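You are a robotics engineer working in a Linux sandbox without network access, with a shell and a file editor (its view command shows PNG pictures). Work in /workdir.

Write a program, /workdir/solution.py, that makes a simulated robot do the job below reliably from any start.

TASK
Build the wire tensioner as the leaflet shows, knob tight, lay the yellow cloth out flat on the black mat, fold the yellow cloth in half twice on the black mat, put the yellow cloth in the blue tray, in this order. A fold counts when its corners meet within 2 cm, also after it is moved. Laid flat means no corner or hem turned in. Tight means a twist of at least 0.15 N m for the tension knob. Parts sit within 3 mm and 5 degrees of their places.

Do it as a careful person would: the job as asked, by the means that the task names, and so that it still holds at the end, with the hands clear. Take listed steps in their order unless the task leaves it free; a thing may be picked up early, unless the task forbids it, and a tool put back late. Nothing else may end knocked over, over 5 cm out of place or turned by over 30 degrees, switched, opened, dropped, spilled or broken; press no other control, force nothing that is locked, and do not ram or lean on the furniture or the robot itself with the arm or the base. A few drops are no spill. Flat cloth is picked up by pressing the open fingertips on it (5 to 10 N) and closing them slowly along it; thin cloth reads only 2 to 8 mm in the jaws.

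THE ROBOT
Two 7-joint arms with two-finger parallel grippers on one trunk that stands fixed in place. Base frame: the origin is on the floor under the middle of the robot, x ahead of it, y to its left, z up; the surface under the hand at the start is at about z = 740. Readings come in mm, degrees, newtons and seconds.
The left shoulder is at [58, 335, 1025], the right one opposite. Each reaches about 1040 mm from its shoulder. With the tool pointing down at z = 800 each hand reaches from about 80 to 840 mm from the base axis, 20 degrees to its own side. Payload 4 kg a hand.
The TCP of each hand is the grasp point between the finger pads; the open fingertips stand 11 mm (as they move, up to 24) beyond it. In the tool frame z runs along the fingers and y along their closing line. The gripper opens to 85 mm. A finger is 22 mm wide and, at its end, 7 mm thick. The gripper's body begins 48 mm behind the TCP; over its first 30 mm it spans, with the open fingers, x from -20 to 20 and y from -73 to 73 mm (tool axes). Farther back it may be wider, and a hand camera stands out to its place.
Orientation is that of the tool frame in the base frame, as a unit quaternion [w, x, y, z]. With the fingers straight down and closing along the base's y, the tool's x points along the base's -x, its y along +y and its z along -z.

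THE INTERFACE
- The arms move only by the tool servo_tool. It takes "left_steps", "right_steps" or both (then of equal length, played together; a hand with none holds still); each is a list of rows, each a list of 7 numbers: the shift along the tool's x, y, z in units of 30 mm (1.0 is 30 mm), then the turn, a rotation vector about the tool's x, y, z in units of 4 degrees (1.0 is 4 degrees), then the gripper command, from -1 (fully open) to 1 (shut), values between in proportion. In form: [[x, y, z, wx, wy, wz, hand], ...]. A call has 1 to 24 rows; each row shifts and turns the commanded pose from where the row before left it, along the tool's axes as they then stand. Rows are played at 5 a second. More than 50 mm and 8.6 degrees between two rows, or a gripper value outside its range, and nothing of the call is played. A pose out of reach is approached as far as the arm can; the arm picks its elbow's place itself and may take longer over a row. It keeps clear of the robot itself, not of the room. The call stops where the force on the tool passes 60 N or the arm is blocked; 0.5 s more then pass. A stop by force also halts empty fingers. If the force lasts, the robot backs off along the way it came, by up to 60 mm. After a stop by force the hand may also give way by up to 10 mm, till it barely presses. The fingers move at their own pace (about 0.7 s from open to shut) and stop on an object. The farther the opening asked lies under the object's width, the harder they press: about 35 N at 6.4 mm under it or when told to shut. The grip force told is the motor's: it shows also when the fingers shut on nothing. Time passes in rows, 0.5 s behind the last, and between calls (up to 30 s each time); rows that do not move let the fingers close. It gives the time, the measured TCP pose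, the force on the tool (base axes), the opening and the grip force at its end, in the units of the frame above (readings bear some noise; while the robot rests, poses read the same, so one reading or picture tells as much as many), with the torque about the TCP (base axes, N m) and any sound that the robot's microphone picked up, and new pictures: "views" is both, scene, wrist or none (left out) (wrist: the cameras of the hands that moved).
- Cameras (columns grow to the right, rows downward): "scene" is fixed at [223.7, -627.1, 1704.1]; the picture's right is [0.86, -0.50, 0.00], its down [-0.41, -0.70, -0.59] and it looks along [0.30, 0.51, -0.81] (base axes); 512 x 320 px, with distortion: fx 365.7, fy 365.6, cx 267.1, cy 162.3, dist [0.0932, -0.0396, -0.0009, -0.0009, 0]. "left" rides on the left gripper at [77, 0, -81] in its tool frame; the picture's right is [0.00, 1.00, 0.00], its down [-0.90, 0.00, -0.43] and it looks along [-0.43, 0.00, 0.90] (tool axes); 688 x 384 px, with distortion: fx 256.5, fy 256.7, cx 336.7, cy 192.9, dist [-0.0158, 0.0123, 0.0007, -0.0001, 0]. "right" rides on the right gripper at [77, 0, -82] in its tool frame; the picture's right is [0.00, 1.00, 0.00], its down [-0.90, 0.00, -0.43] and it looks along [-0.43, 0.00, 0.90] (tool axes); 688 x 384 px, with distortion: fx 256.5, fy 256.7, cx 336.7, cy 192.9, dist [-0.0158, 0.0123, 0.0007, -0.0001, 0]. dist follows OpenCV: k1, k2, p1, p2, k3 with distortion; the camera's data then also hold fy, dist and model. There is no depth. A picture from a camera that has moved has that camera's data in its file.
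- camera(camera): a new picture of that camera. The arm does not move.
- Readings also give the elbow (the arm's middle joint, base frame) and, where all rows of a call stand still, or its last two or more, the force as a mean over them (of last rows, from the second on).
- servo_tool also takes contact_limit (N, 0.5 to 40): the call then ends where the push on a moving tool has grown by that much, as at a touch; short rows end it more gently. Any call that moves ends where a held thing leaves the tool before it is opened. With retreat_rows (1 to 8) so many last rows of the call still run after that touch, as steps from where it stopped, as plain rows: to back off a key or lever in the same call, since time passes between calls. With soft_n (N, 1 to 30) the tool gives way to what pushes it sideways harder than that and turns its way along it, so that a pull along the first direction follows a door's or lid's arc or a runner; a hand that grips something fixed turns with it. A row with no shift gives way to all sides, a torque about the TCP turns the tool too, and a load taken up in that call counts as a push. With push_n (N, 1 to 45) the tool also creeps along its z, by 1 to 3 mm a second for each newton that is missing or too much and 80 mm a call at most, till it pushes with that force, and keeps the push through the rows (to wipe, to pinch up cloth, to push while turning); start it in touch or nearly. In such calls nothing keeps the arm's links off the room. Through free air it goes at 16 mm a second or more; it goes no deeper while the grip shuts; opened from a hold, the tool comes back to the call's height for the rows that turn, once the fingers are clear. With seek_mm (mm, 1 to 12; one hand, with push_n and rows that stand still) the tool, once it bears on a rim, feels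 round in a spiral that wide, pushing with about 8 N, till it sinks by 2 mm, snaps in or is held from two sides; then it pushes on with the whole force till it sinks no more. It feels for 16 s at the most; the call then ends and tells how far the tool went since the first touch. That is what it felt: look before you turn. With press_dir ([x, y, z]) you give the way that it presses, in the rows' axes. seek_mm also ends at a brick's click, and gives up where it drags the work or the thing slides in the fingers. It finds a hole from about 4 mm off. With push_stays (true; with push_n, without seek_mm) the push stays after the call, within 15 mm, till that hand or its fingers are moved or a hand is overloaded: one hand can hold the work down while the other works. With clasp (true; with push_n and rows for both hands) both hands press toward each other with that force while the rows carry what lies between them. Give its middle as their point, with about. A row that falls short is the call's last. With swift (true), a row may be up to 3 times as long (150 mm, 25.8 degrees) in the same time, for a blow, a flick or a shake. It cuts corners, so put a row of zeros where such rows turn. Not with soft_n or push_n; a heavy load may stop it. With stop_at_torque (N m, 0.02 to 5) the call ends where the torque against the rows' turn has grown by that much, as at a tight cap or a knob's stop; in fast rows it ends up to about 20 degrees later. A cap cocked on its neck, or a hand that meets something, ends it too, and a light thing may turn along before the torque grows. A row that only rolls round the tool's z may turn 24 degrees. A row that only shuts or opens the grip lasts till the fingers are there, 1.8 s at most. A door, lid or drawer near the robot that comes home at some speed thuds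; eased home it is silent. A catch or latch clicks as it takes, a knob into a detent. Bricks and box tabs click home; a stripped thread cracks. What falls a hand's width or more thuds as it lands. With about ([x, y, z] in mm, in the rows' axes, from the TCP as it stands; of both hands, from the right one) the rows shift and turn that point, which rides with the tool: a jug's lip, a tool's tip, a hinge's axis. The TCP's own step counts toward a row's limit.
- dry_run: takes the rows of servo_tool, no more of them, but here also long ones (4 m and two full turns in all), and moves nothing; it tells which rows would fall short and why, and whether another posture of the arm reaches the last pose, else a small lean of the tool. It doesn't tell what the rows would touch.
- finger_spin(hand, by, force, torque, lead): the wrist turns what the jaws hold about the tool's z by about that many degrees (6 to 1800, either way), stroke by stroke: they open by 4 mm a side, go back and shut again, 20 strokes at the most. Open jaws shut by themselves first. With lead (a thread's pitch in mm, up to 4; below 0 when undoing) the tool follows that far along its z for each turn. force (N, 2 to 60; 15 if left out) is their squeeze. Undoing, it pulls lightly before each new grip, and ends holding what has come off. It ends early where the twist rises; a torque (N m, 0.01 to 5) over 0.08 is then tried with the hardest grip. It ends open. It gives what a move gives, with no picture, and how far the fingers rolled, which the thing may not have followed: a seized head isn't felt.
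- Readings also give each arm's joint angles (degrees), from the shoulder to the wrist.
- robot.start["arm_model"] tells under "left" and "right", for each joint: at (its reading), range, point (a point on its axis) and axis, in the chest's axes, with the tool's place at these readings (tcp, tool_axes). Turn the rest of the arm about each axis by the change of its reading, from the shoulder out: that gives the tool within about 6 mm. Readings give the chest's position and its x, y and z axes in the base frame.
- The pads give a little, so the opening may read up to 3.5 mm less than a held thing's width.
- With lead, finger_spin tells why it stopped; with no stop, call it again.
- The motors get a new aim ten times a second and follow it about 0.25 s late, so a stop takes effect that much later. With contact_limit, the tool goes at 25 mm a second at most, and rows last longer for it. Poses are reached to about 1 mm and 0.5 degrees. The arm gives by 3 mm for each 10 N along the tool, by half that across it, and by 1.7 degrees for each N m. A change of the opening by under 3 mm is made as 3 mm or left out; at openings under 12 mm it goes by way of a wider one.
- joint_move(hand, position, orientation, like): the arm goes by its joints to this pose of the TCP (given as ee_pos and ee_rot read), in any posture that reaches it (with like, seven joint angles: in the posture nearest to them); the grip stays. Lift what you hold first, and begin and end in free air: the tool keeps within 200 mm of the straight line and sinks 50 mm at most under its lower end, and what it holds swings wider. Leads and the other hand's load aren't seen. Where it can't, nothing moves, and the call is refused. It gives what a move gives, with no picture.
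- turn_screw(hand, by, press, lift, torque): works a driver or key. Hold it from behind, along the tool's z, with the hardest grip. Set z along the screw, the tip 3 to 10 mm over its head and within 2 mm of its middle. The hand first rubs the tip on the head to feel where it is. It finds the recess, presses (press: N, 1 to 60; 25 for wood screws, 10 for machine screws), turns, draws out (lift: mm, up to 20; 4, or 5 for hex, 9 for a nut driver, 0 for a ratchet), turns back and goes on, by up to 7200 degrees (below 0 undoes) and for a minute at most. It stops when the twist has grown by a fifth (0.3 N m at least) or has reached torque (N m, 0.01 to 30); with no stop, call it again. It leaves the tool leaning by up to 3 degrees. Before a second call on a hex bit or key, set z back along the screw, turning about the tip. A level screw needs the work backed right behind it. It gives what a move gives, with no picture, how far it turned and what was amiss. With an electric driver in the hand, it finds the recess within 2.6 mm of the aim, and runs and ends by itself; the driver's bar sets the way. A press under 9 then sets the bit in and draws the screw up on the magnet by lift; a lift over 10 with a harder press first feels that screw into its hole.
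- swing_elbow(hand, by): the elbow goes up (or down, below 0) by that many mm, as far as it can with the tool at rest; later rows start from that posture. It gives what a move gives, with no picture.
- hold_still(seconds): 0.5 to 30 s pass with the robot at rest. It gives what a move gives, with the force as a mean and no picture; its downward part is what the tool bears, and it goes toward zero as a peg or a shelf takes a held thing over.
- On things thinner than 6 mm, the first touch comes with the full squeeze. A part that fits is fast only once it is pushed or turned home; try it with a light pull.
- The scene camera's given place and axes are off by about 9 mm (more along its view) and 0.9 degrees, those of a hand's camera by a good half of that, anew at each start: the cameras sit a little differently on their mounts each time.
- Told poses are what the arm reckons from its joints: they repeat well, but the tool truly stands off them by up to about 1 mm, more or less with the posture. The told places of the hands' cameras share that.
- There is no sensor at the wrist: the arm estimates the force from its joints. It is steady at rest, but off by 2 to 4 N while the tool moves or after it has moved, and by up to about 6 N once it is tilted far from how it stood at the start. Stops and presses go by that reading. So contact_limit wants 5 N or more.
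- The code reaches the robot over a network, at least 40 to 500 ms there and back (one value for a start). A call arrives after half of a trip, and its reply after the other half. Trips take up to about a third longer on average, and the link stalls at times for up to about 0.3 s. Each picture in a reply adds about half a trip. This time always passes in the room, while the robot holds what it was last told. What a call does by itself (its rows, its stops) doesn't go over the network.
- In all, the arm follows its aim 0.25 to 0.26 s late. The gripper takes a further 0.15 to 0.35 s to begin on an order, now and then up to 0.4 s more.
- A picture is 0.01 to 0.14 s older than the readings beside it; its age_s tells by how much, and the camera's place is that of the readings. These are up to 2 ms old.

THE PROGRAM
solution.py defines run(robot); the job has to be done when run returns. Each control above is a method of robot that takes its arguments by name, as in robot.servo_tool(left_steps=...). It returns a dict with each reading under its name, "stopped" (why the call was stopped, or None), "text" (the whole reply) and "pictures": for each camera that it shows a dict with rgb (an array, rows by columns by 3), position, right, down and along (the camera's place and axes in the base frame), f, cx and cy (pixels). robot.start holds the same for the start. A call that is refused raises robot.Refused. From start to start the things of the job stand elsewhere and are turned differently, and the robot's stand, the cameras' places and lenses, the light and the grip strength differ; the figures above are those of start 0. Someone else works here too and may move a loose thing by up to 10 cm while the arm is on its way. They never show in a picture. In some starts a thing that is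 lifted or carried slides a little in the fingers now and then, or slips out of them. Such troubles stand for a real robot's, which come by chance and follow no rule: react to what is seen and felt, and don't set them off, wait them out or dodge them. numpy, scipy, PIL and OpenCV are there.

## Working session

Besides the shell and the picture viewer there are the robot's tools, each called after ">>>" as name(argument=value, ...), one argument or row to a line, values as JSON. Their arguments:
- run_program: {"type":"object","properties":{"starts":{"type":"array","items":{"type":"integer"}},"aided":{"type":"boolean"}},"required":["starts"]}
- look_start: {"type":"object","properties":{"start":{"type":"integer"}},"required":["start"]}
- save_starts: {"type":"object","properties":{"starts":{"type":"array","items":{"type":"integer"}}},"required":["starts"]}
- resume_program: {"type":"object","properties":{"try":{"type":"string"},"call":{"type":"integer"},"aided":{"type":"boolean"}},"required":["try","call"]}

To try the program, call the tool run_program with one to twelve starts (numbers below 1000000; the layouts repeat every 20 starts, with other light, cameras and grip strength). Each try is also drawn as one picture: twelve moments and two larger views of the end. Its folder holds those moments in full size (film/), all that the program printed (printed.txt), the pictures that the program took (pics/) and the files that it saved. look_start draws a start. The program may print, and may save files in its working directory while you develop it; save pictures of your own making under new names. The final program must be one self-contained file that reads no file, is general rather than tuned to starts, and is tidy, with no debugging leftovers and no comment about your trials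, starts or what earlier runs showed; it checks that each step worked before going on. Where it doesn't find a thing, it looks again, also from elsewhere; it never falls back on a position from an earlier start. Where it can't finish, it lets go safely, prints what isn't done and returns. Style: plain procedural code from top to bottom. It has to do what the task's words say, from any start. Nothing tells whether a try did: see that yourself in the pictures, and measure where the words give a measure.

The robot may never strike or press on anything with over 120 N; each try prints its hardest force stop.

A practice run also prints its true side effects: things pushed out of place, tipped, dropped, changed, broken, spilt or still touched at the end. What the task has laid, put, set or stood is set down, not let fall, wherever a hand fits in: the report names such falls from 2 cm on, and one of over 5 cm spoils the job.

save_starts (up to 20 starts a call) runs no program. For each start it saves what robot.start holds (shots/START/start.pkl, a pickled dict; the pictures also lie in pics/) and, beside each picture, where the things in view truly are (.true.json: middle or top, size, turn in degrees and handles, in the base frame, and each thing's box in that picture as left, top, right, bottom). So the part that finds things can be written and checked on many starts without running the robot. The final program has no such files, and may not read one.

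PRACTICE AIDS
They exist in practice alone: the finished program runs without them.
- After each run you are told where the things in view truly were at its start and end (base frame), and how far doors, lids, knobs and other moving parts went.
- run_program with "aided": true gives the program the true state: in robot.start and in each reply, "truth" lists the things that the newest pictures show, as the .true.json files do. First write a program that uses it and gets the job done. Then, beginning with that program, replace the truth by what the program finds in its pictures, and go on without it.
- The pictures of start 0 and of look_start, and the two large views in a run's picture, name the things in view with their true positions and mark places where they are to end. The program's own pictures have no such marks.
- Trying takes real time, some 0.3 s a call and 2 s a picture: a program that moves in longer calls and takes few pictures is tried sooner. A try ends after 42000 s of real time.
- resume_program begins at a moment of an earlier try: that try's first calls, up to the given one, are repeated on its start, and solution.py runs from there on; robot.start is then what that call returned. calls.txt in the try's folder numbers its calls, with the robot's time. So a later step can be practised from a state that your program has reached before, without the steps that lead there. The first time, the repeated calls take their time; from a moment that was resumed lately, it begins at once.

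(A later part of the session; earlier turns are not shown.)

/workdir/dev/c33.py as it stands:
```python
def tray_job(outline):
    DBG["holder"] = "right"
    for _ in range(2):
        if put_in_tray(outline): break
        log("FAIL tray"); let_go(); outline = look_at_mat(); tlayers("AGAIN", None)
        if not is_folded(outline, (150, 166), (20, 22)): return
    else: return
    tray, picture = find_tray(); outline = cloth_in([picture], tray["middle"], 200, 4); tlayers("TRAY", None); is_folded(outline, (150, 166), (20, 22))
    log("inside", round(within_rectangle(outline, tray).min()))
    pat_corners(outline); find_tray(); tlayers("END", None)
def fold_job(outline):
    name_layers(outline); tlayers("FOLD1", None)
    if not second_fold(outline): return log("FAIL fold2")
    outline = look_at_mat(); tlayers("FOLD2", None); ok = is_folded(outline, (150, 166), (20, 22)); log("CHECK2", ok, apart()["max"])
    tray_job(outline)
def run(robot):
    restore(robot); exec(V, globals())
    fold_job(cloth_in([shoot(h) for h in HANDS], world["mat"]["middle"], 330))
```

View /workdir/tmp/m.png

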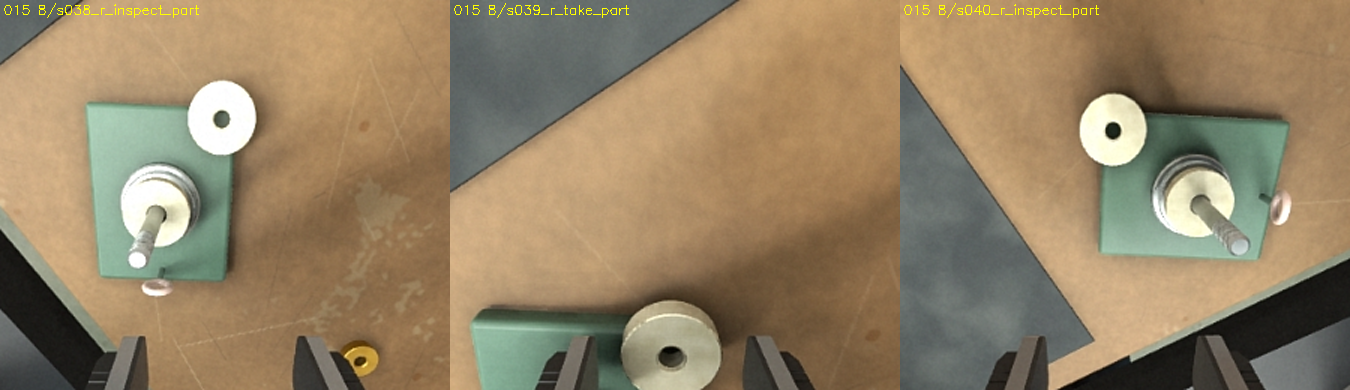

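```bash
cd /workdir/dev; wc -l p[0-9]*.py dbg.py cl.py c33.py c22.py; cat p1_core.py p2_survey.py
```

```text
   388 p1_core.py
   156 p2_survey.py
   153 p3_parts.py
   372 p4_tensioner.py
   132 p5_cloth.py
   431 p6_handling.py
   318 p7_fold.py
    45 dbg.py
    44 cl.py
    18 c33.py
    28 c22.py
  2085 total
"""Build the wire tensioner, lay the cloth out flat, fold it twice and put it in the tray.

Lengths are in mm, angles in degrees and forces in newtons, all in the base frame.
A pose is [x, y, z, yaw, lean about x, lean about y]; all angles zero is fingers straight down.
"""
import cv2
import numpy as np
from scipy import ndimage
from scipy.optimize import least_squares
from scipy.spatial.transform import Rotation

HANDS = ("left", "right")
SIDE = {"left": 1, "right": -1}
DOWN = np.diag([-1.0, 1.0, -1.0])
CAMERA_OFFSET = 77.0
SHOULDER = {hand: np.array([58.0, 335.0 * SIDE[hand], 1025.0]) for hand in HANDS}
WRIST_BEHIND_TCP, WRIST_REACH = 310.0, 728.0

bot = None
arm = {hand: {"pose": np.zeros(6), "grip": -1.0, "mount": np.zeros(6)} for hand in HANDS}
world = {"table": 740.0, "mat_z": 742.0, "wood": np.array([130.0, 90.0, 55.0]), "parts": [], "foot": None,
         "rims": np.zeros((0, 2)), "last held": []}


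class Trouble(Exception):
    """A step that could not be done."""


# ---------------------------------------------------------------- geometry

def unit(v):
    v = np.asarray(v, float)
    return v / max(np.linalg.norm(v), 1e-9)


def heading(angle):
    return np.array([np.cos(np.radians(angle)), np.sin(np.radians(angle))])


def bearing(v):
    return float(np.degrees(np.arctan2(v[1], v[0])))


def wrap(angle, period=360.0):
    return (angle + period / 2) % period - period / 2


def distance(a, b):
    return float(np.linalg.norm(np.asarray(a, float)[:2] - np.asarray(b, float)[:2]))


def pose_at(xy, z, yaw, lean=(0.0, 0.0)):
    return np.array([xy[0], xy[1], z, yaw, lean[0], lean[1]], float)


def lean_toward(direction, angle):
    """The lean that swings the fingertips toward a level direction."""
    d = unit(direction[:2])
    return angle * np.array([d[1], -d[0]])


def axes_of(pose):
    lean = Rotation.from_rotvec([pose[4], pose[5], 0.0], degrees=True)
    return (lean * Rotation.from_euler("z", pose[3], degrees=True)).as_matrix() @ DOWN


def pose_from(position, axes, near_yaw):
    lean = lean_toward(axes[:, 2], np.degrees(np.arccos(np.clip(-axes[2, 2], -1, 1))))
    upright = Rotation.from_rotvec([*-lean, 0.0], degrees=True).as_matrix() @ axes
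    return pose_at(position, position[2], near_yaw + wrap(bearing(-upright[:, 0]) - near_yaw), lean)


def tip_reach(gap):
    """How far the fingertips stand beyond the TCP at this opening."""
    return float(np.interp(gap, [0, 17, 25, 34, 42, 55, 68, 85], [24.3, 24.5, 24.2, 23.3, 22.5, 20.1, 17, 11]))


def grip_for(gap):
    return float(np.clip(1 - gap / 42.5, -1, 1))


def middle_yaw(hand, xy):
    """The yaw in the middle of the wrist's range at this place."""
    return bearing(xy[:2] - SHOULDER[hand][:2]) + 165 * SIDE[hand]


def wrist_yaws(hand, xy, yaw, period=180.0):
    """The yaws, a period apart, that the wrist reaches at this place; the nearest to its present one first."""
    middle = middle_yaw(hand, xy)
    options = np.arange(middle - 150 + (yaw - middle + 150) % period, middle + 150, period)
    return sorted(options, key=lambda option: abs(option - arm[hand]["pose"][3]))


def reaches(hand, pose):
    return np.linalg.norm(pose[:3] - WRIST_BEHIND_TCP * axes_of(pose)[:, 2] - SHOULDER[hand]) < WRIST_REACH


def tip_pose(hand, xy, height, yaw, level=False, lean=(0.0, 0.0)):
    """The pose that holds the shut fingertips this high over the mat, pointing down or as little outward as the reach asks.

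    If level, the tool leans only about its closing line, so that both fingertips stay equally high."""
    outward = xy[:2] - SHOULDER[hand][:2]
    if level:
        outward = heading(yaw) * np.copysign(1, heading(yaw) @ outward)
    for angle in range(0, 26 if level else 56, 2):
        pose = pose_at(xy, world["mat_z"] + height + 0.18 * angle + 0.14 * np.hypot(*lean), yaw, lean_toward(outward, angle) + lean)
        pose[:3] -= tip_reach(0) * axes_of(pose)[:, 2]
        if reaches(hand, pose):
            break
    return pose


# ---------------------------------------------------------------- motion

def note(reply):
    """Keep the readings of a reply."""
    for hand in HANDS:
        if hand + "_ee_pos" in reply:
            state, position = arm[hand], reply[hand + "_ee_pos"]
            state["joints"] = np.array(reply[hand + "_joint angles"], float)
            wound = middle_yaw(hand, position) - SIDE[hand] * state["joints"][6]
            w, x, y, z = reply[hand + "_ee_rot"]
            state["pose"] = pose_from(position, Rotation.from_quat([x, y, z, w]).as_matrix(), wound)
            state["elbow"] = np.array(reply[hand + "_elbow"], float)
            state["gap"] = reply[hand + "_finger_gap"]
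            state["squeeze"] = reply[hand + "_gripper_force"]
            state["force"] = np.array(reply.get(hand + "_mean force", reply[hand + "_force"]), float)
            state["torque"] = np.array(reply[hand + "_ft_torque"], float)
    return reply


def row_between(a, b, grip):
    axes = axes_of(a)
    turn = Rotation.from_matrix(axes.T @ axes_of(b)).as_rotvec(degrees=True)
    return [float(v) for v in (*(axes.T @ (b[:3] - a[:3]) / 30), *(turn / 4), grip)]


def plan(paths, step):
    """Cut the hands' paths (equally many poses each) into equally many short steps."""
    tracks = {hand: [arm[hand]["pose"]] for hand in paths}
    for goals in zip(*paths.values()):
        moves = [np.asarray(goal, float) - tracks[hand][-1] for hand, goal in zip(paths, goals)]
        count = max(max(np.linalg.norm(m[:3]) / step, (abs(m[3]) + np.hypot(m[4], m[5])) / 8.3) for m in moves)
        count = max(1, int(np.ceil(count)))
        for hand, m in zip(paths, moves):
            start = tracks[hand][-1]
            tracks[hand] += [start + m * (k + 1) / count for k in range(count)]
    return tracks


def follow(paths, step=40.0, **options):
    """Move the hands along their paths together. Returns why the motion stopped, or None."""
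    tracks = plan(paths, step)
    count = len(next(iter(tracks.values()))) - 1
    for first in range(0, count, 24):
        last = min(first + 24, count)
        steps = {}
        for hand, track in tracks.items():
            steps[hand + "_steps"] = [row_between(track[k], track[k + 1], arm[hand]["grip"]) for k in range(first, last)]
        reply = note(bot.servo_tool(**steps, **options))
        if reply["stopped"]:
            return reply["stopped"]
        if last < count and any(miss(hand, track[last]) > 25 for hand, track in tracks.items()):
            return "fell short"
    return None


def miss(hand, pose):
    """How far the hand is from a pose, a degree counted as a millimetre."""
    return float(np.linalg.norm(arm[hand]["pose"] - pose))


def move(paths, step=40.0, within=4.0):
    """Move the hands through free air and make sure that they arrive. Returns whether they did."""
    ends = {hand: path[-1:] for hand, path in paths.items()}
    stopped = follow(paths, step)
    for _ in range(3):
        if stopped or all(miss(hand, ends[hand][0]) <= within for hand in paths):
            break
        stopped = follow(ends, step)
    return all(miss(hand, ends[hand][0]) <= max(within, 2.0) for hand in paths)


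def go(hand, *path, **options):
    return move({hand: path}, **options)


def lower(hand, pose, step, limit):
    """Move toward a pose till the hand bears on something, going on after stops that were no touch. Returns whether it does."""
    for _ in range(4):
        before = arm[hand]["pose"].copy()
        if not follow({hand: [pose]}, step, contact_limit=limit):
            return False
        if miss(hand, before) < 2.5 or miss(hand, pose) < 5:
            break
    return True


def at_height(hand, z):
    pose = arm[hand]["pose"].copy()
    pose[2] = z
    return pose


def travel(hand, pose, height, **options):
    """Rise to at least this height, cross over and come down to the pose."""
    path = [at_height(hand, height)] if arm[hand]["pose"][2] < height - 3 else []
    if pose[2] < height:
        path.append(pose_at(pose, height, pose[3], pose[4:]))
    return go(hand, *path, pose, **options)


def cross_over(poses, height, **options):
    """The same for several hands at once."""
    paths = {}
    for hand, pose in poses.items():
        paths[hand] = [at_height(hand, max(height, arm[hand]["pose"][2])), pose_at(pose, max(height, pose[2]), pose[3], pose[4:]), pose]
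    return move(paths, **options)


def set_jaws(gaps, rows=1, **options):
    """Bring the jaws to these openings, evenly over so many rows."""
    steps = {}
    for hand, gap in gaps.items():
        grips = np.linspace(arm[hand]["grip"], grip_for(gap), rows + 1)[1:]
        steps[hand + "_steps"] = [[0.0] * 6 + [float(g)] for g in grips]
        arm[hand]["grip"] = grip_for(gap)
    return note(bot.servo_tool(**steps, **options))


def hold(hand, rows, **options):
    """Rows that stand still, for the options that press or feel."""
    return note(bot.servo_tool(**{hand + "_steps": [[0.0] * 6 + [arm[hand]["grip"]]] * rows}, **options))


def roll(hand, angle, step, **options):
    """Turn the hand about its own axis, clockwise as seen from behind it. Returns why it stopped, or None."""
    count = int(np.ceil(abs(angle) / step))
    rows = [[0.0] * 5 + [float(angle / count / 4), arm[hand]["grip"]]] * count
    return note(bot.servo_tool(**{hand + "_steps": rows}, **options))["stopped"]


def rest(seconds=0.5):
    return note(bot.hold_still(seconds=seconds))


def park_pose(hand):
    return pose_at([380, 430 * SIDE[hand]], 1060, 90 * SIDE[hand])


def reset_posture(hand):
    """Bring the arm by its joints to its parking pose, elbow up and wrist well inside its range.

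    Where it finds no way, the hand first goes in line with the forearm, from where the wrist can bend to either side."""
    pose = park_pose(hand)
    x, y, z, w = Rotation.from_matrix(axes_of(pose)).as_quat()
    for _ in range(3):
        try:
            note(bot.joint_move(hand=hand, position=[float(v) for v in pose[:3]], orientation=[w, x, y, z],
                                like=[-35, 12, -25, 98, 5, 72, 85]))
            return
        except bot.Refused:
            here = arm[hand]["pose"]
            wrist = here[:3] - WRIST_BEHIND_TCP * axes_of(here)[:, 2]
            forearm = unit(wrist - arm[hand]["elbow"])
            straight = pose_at(wrist, wrist[2], here[3], lean_toward(forearm, min(np.degrees(np.arccos(-forearm[2])), 85)))
            straight[:3] += WRIST_BEHIND_TCP * axes_of(straight)[:, 2]
            go(hand, straight, step=48, within=15)
            log("straight", arm[hand]["joints"], arm[hand]["pose"])


def contorted(hand):
    """Whether the wrist or the elbow has swung over to its other side."""
    joints = arm[hand]["joints"]
    return joints[5] < 20 or abs(joints[4]) > 80 or abs(joints[2]) > 100


def park(hand):
    if not travel(hand, park_pose(hand), 960, step=48, within=15) or contorted(hand):
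        log("posture", hand, arm[hand]["joints"], arm[hand]["pose"])
        reset_posture(hand)


def feel_surface(hand, xy):
    """The height of the bare surface here, by a touch with the shut fingers."""
    yaw = arm[hand]["pose"][3]
    arm[hand]["grip"] = 1.0
    travel(hand, pose_at(xy, world["table"] + 45, yaw), 900)
    if not follow({hand: [pose_at(xy, world["table"] + 5, yaw)]}, 2.5, contact_limit=7):
        raise Trouble("no surface under the hand")
    return arm[hand]["pose"][2] - tip_reach(0)


# ---------------------------------------------------------------- cameras

def shoot(hand):
    """A picture from a hand's camera, with the pose and opening that the hand had."""
    picture = dict(bot.camera(camera=hand)["pictures"][hand], hand=hand, gap=arm[hand]["gap"])
    offset, turn = arm[hand]["camera"]
    axes = np.column_stack([picture["right"], picture["down"], picture["along"]]) @ turn.T
    picture["pose"] = pose_from(picture["position"] - axes @ offset, axes, arm[hand]["pose"][3])
    return picture


def note_cameras(reply):
    """Keep where each camera is meant to sit in its tool's frame."""
    for hand in HANDS:
        picture, pose = reply["pictures"][hand], arm[hand]["pose"]
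        seen_axes = np.column_stack([picture["right"], picture["down"], picture["along"]])
        arm[hand]["camera"] = (axes_of(pose).T @ (picture["position"] - pose[:3]), axes_of(pose).T @ seen_axes)


def camera_frame(picture, mount=None):
    """The camera's place and its axes (as columns), corrected for how it sits on its mount."""
    mount = arm[picture["hand"]]["mount"] if mount is None else mount
    axes = np.column_stack([picture["right"], picture["down"], picture["along"]])
    return picture["position"] + axes @ mount[:3], axes @ Rotation.from_rotvec(mount[3:], degrees=True).as_matrix()


def project(picture, points, mount=None):
    place, axes = camera_frame(picture, mount)
    seen = (np.asarray(points, float) - place) @ axes
    depth = np.maximum(seen[..., 2], 1.0)
    x, y = np.clip(seen[..., 0] / depth, -2, 2), np.clip(seen[..., 1] / depth, -2, 2)
    k1, k2, p1, p2, k3 = picture["dist"]
    r2 = x * x + y * y
    scale = 1 + r2 * (k1 + r2 * (k2 + r2 * k3))
    u = x * scale + 2 * p1 * x * y + p2 * (r2 + 2 * x * x)
    v = y * scale + p1 * (r2 + 2 * y * y) + 2 * p2 * x * y
    return np.stack([picture["f"] * u + picture["cx"], picture["fy"] * v + picture["cy"]], -1)


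def rays(picture, pixels, mount=None):
    """The camera's place and the directions in which it sees these pixels."""
    place, axes = camera_frame(picture, mount)
    lens = np.array([[picture["f"], 0, picture["cx"]], [0, picture["fy"], picture["cy"]], [0, 0, 1]])
    flat = cv2.undistortPoints(np.asarray(pixels, float).reshape(-1, 1, 2), lens, np.asarray(picture["dist"], float))
    return place, np.column_stack([flat.reshape(-1, 2), np.ones(len(flat))]) @ axes.T


def on_level(picture, pixels, z, mount=None):
    place, directions = rays(picture, pixels, mount)
    return place + directions * ((z - place[2]) / directions[:, 2])[:, None]


def with_z(points, z):
    points = np.asarray(points, float)
    return np.concatenate([points[..., :2], np.full(points.shape[:-1] + (1,), float(z))], -1)


def sample(image, pixels):
    pixels = np.asarray(pixels, np.float32)
    grid = pixels.reshape(-1, pixels.shape[-2], 2)
    values = cv2.remap(image, grid[..., 0], grid[..., 1], cv2.INTER_LINEAR)
    return values.reshape(pixels.shape[:-1] + image.shape[2:])


def clear_of_fingers(picture):
    """1 where the hand's own fingers do not hide the picture."""
    height, width = picture["rgb"].shape[:2]
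    mask = np.ones((height, width), np.float32)
    half = picture["gap"] / 2
    for side in (-1, 1):
        outline = [(half * 1.85 - 24, 196 + half * 0.6), (half * 2.15 + 42, 196 + half * 0.6),
                   (half * 3.3 + 70, 255 + half * 1.1), (half * 3.0 + 240, 345 + half * 0.4),
                   (half * 3.0 + 240, height), (half * 1.85 - 24, height)]
        cv2.fillPoly(mask, [np.int32([(picture["cx"] + side * u, v) for u, v in outline])], 0)
    mask[-32:, 200:-200] = 0
    mask[[0, -1]] = 0
    mask[:, [0, -1]] = 0
    return mask


def top_view(picture, centre, half, z, scale=1.0):
    """The level z seen from straight above: rows run along x, columns along y, scale mm apart.

    Returns the colours, where they are valid, and the place of the first pixel."""
    offsets = np.arange(-half, half + scale / 2, scale)
    grid = np.stack(np.meshgrid(centre[0] + offsets, centre[1] + offsets, indexing="ij"), -1)
    pixels = project(picture, with_z(grid, z))
    return sample(picture["rgb"].astype(np.float32), pixels), sample(clear_of_fingers(picture), pixels) > 0.99, grid[0, 0]


def viewing_pose(xy, height, yaw, back=0.0):
    """The pose that holds the camera this high straight over a place, the tool tipped back by so much."""
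    pose = pose_at(xy, height, yaw, lean_toward(heading(yaw), -back))
    pose[:3] -= axes_of(pose) @ [CAMERA_OFFSET, 0, -81]
    return pose


# ---------------------------------------------------------------- the mat and the cameras' mounts

def lab_of(rgb):
    return cv2.cvtColor(np.ascontiguousarray(rgb, np.float32) / 255, cv2.COLOR_RGB2Lab)


def blur(image, sigma):
    return cv2.GaussianBlur(np.asarray(image, np.float32), (0, 0), sigma)


def disc_kernel(radius):
    return cv2.getStructuringElement(cv2.MORPH_ELLIPSE, (2 * radius + 1, 2 * radius + 1))


def opened(mask, radius):
    return cv2.morphologyEx(mask.astype(np.uint8), cv2.MORPH_OPEN, disc_kernel(radius)) > 0


def closed(mask, radius):
    return cv2.morphologyEx(mask.astype(np.uint8), cv2.MORPH_CLOSE, disc_kernel(radius)) > 0


def largest(mask):
    labels, count = ndimage.label(mask)
    return labels == 1 + np.argmax(np.bincount(labels.ravel())[1:]) if count else mask


def rectangle_of(mask, origin, scale):
    """The smallest rectangle round a mask of a top view: middle, sides, and the bearing of its first side (within 45)."""
    middle, sides, angle = cv2.minAreaRect(np.argwhere(mask).astype(np.float32))
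    turned = wrap(angle, 90)
    if abs(wrap(angle - turned, 180)) > 45:
        sides = sides[::-1]
    return {"middle": origin + scale * np.array(middle), "sides": scale * (np.array(sides) + 1), "yaw": turned}


def within_rectangle(points, rectangle):
    """How deep the points lie inside a rectangle; below zero outside it."""
    offsets = np.asarray(points, float)[..., :2] - rectangle["middle"]
    along = np.stack([offsets @ heading(rectangle["yaw"]), offsets @ heading(rectangle["yaw"] + 90)], -1)
    return (rectangle["sides"] / 2 - np.abs(along)).min(-1)


def find_mat(pictures):
    """The big dark rectangle on the wooden top, or None."""
    votes = 0
    for picture in pictures:
        rgb, valid, origin = top_view(picture, (550, 0), 500, world["mat_z"], 2.0)
        rgb = blur(rgb, 1.0) + 4
        wooden = np.log(rgb[..., 0] / rgb[..., 2]) > 0.3
        greenish = np.log(rgb[..., 1] ** 2 / (rgb[..., 0] * rgb[..., 2])) > 0.3
        dark = ~wooden & ~greenish & (rgb.max(-1) < 1.6 * rgb.min(-1)) & (rgb.mean(-1) < 135)
        votes = votes + valid * np.where(dark, 1, -1)
    labels, count = ndimage.label(opened(votes > 0, 12))
    for label in range(1, count + 1):
        region = ndimage.binary_fill_holes(labels == label)
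        mat = rectangle_of(region, origin, 2.0)
        full = region.sum() * 4 / mat["sides"].prod()
        if full > 0.88 and 370 < mat["sides"].min() and mat["sides"].max() < 500 and mat["middle"][0] > 330:
            return mat
    return None


def matching_spots(pictures, mount):
    """Pixels at which two pictures show the same spot of the mat's mottling."""
    views = []
    for picture in pictures:
        arm[picture["hand"]]["mount"] = mount
        rgb, valid, origin = top_view(picture, world["mat"]["middle"], 200, world["mat_z"])
        grey = np.log(rgb.mean(-1) + 8)
        views.append((blur(grey, 1.5) - blur(grey, 6), valid))
    matches, size, reach = [], 24, 18
    for i, j in zip(*np.triu_indices(len(pictures), 1)):
        spots = []
        for row in range(size + reach, 400 - size - reach, 22):
            for column in range(size + reach, 400 - size - reach, 22):
                near = np.s_[row - size:row + size + 1, column - size:column + size + 1]
                wide = np.s_[row - size - reach:row + size + reach + 1, column - size - reach:column + size + reach + 1]
                if not (views[i][1][near].all() and views[j][1][near].all()) or views[i][0][near].std() > 0.08:
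                    continue
                fit = cv2.matchTemplate(views[j][0][wide], views[i][0][near], cv2.TM_CCOEFF_NORMED)
                a, b = np.unravel_index(fit.argmax(), fit.shape)
                if fit[a, b] > 0.7 and 0 < min(a, b) and max(a, b) < 2 * reach:
                    shift = np.array([a + vertex(fit[a - 1:a + 2, b]), b + vertex(fit[a, b - 1:b + 2])]) - reach
                    spots.append([origin + (row, column), origin + (row, column) + shift])
        if spots:
            spots = with_z(spots, world["mat_z"])
            matches.append((i, j, project(pictures[i], spots[:, 0]), project(pictures[j], spots[:, 1])))
    return matches


def vertex(three):
    """Where the parabola through three evenly spaced values peaks, from the middle one."""
    bend = three[0] - 2 * three[1] + three[2]
    return 0.5 * (three[0] - three[2]) / bend if bend < 0 else 0.0


def fit_mount(pictures):
    """The camera's shift and turn on its mount that make all the pictures of the mat agree; and how well they do."""
    mount, spread = np.zeros(6), np.inf
    for _ in range(2):
        matches = matching_spots(pictures, mount)
        if sum(len(match[2]) for match in matches) < 30:
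            return np.zeros(6), np.inf

        def errors(guess):
            apart = [on_level(pictures[i], a, world["mat_z"], guess) - on_level(pictures[j], b, world["mat_z"], guess)
                     for i, j, a, b in matches]
            return np.concatenate([np.vstack(apart)[:, :2].ravel(), guess * [0.05, 0.05, 0.05, 0.5, 0.5, 0.5]])

        fit = least_squares(errors, mount, loss="soft_l1", f_scale=0.5)
        mount, spread = fit.x, float(np.median(np.abs(fit.fun)))
    return mount, spread


def look_for_mat(hand):
    """Look down from high up, from one place after another, till the whole mat is seen."""
    pictures = []
    for x, y in ((520, -90), (520, 130), (400, -160), (620, 60)):
        go(hand, viewing_pose((x, y), 1200, 90 * SIDE[hand], 15), step=48, within=15)
        pictures.append(shoot(hand))
        world["mat"] = find_mat(pictures) if len(pictures) > 1 else None
        if world["mat"]:
            return pictures
    raise Trouble("the black mat was not found")


def calibrate(hand):
    """Find how the hand's camera sits on its mount, from several views of the bare mat."""
    pictures = []
    for shift in (20, 60):
        for x, height, yaw in ((-85, 165, 90), (85, 165, 90), (0, 95, 90), (0, 95, 15), (0, 165, 105), (0, 130, 195)):
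            go(hand, pose_at(world["mat"]["middle"] + (x, shift), world["table"] + height, yaw * SIDE[hand]))
            pictures.append(shoot(hand))
        arm[hand]["mount"], spread = fit_mount(pictures)
        log("mount", hand, arm[hand]["mount"].round(2).tolist(), spread)
        if spread < 0.6:
            return
    raise Trouble("the %s hand's camera could not be checked against the mat" % hand)


def survey():
    """Find the mat and its height, and calibrate both hand cameras on it."""
    for hand in HANDS:
        reset_posture(hand)
    pictures = look_for_mat("left")
    world["mat_z"] = feel_surface("left", world["mat"]["middle"]) + 0.3
    world["table"] = world["mat_z"] - 2
    arm["left"]["grip"] = -1.0
    calibrate("left")
    world["mat"] = find_mat(pictures) or world["mat"]
    park("left")
    calibrate("right")
    log("mat", world["mat"], world["mat_z"])
```

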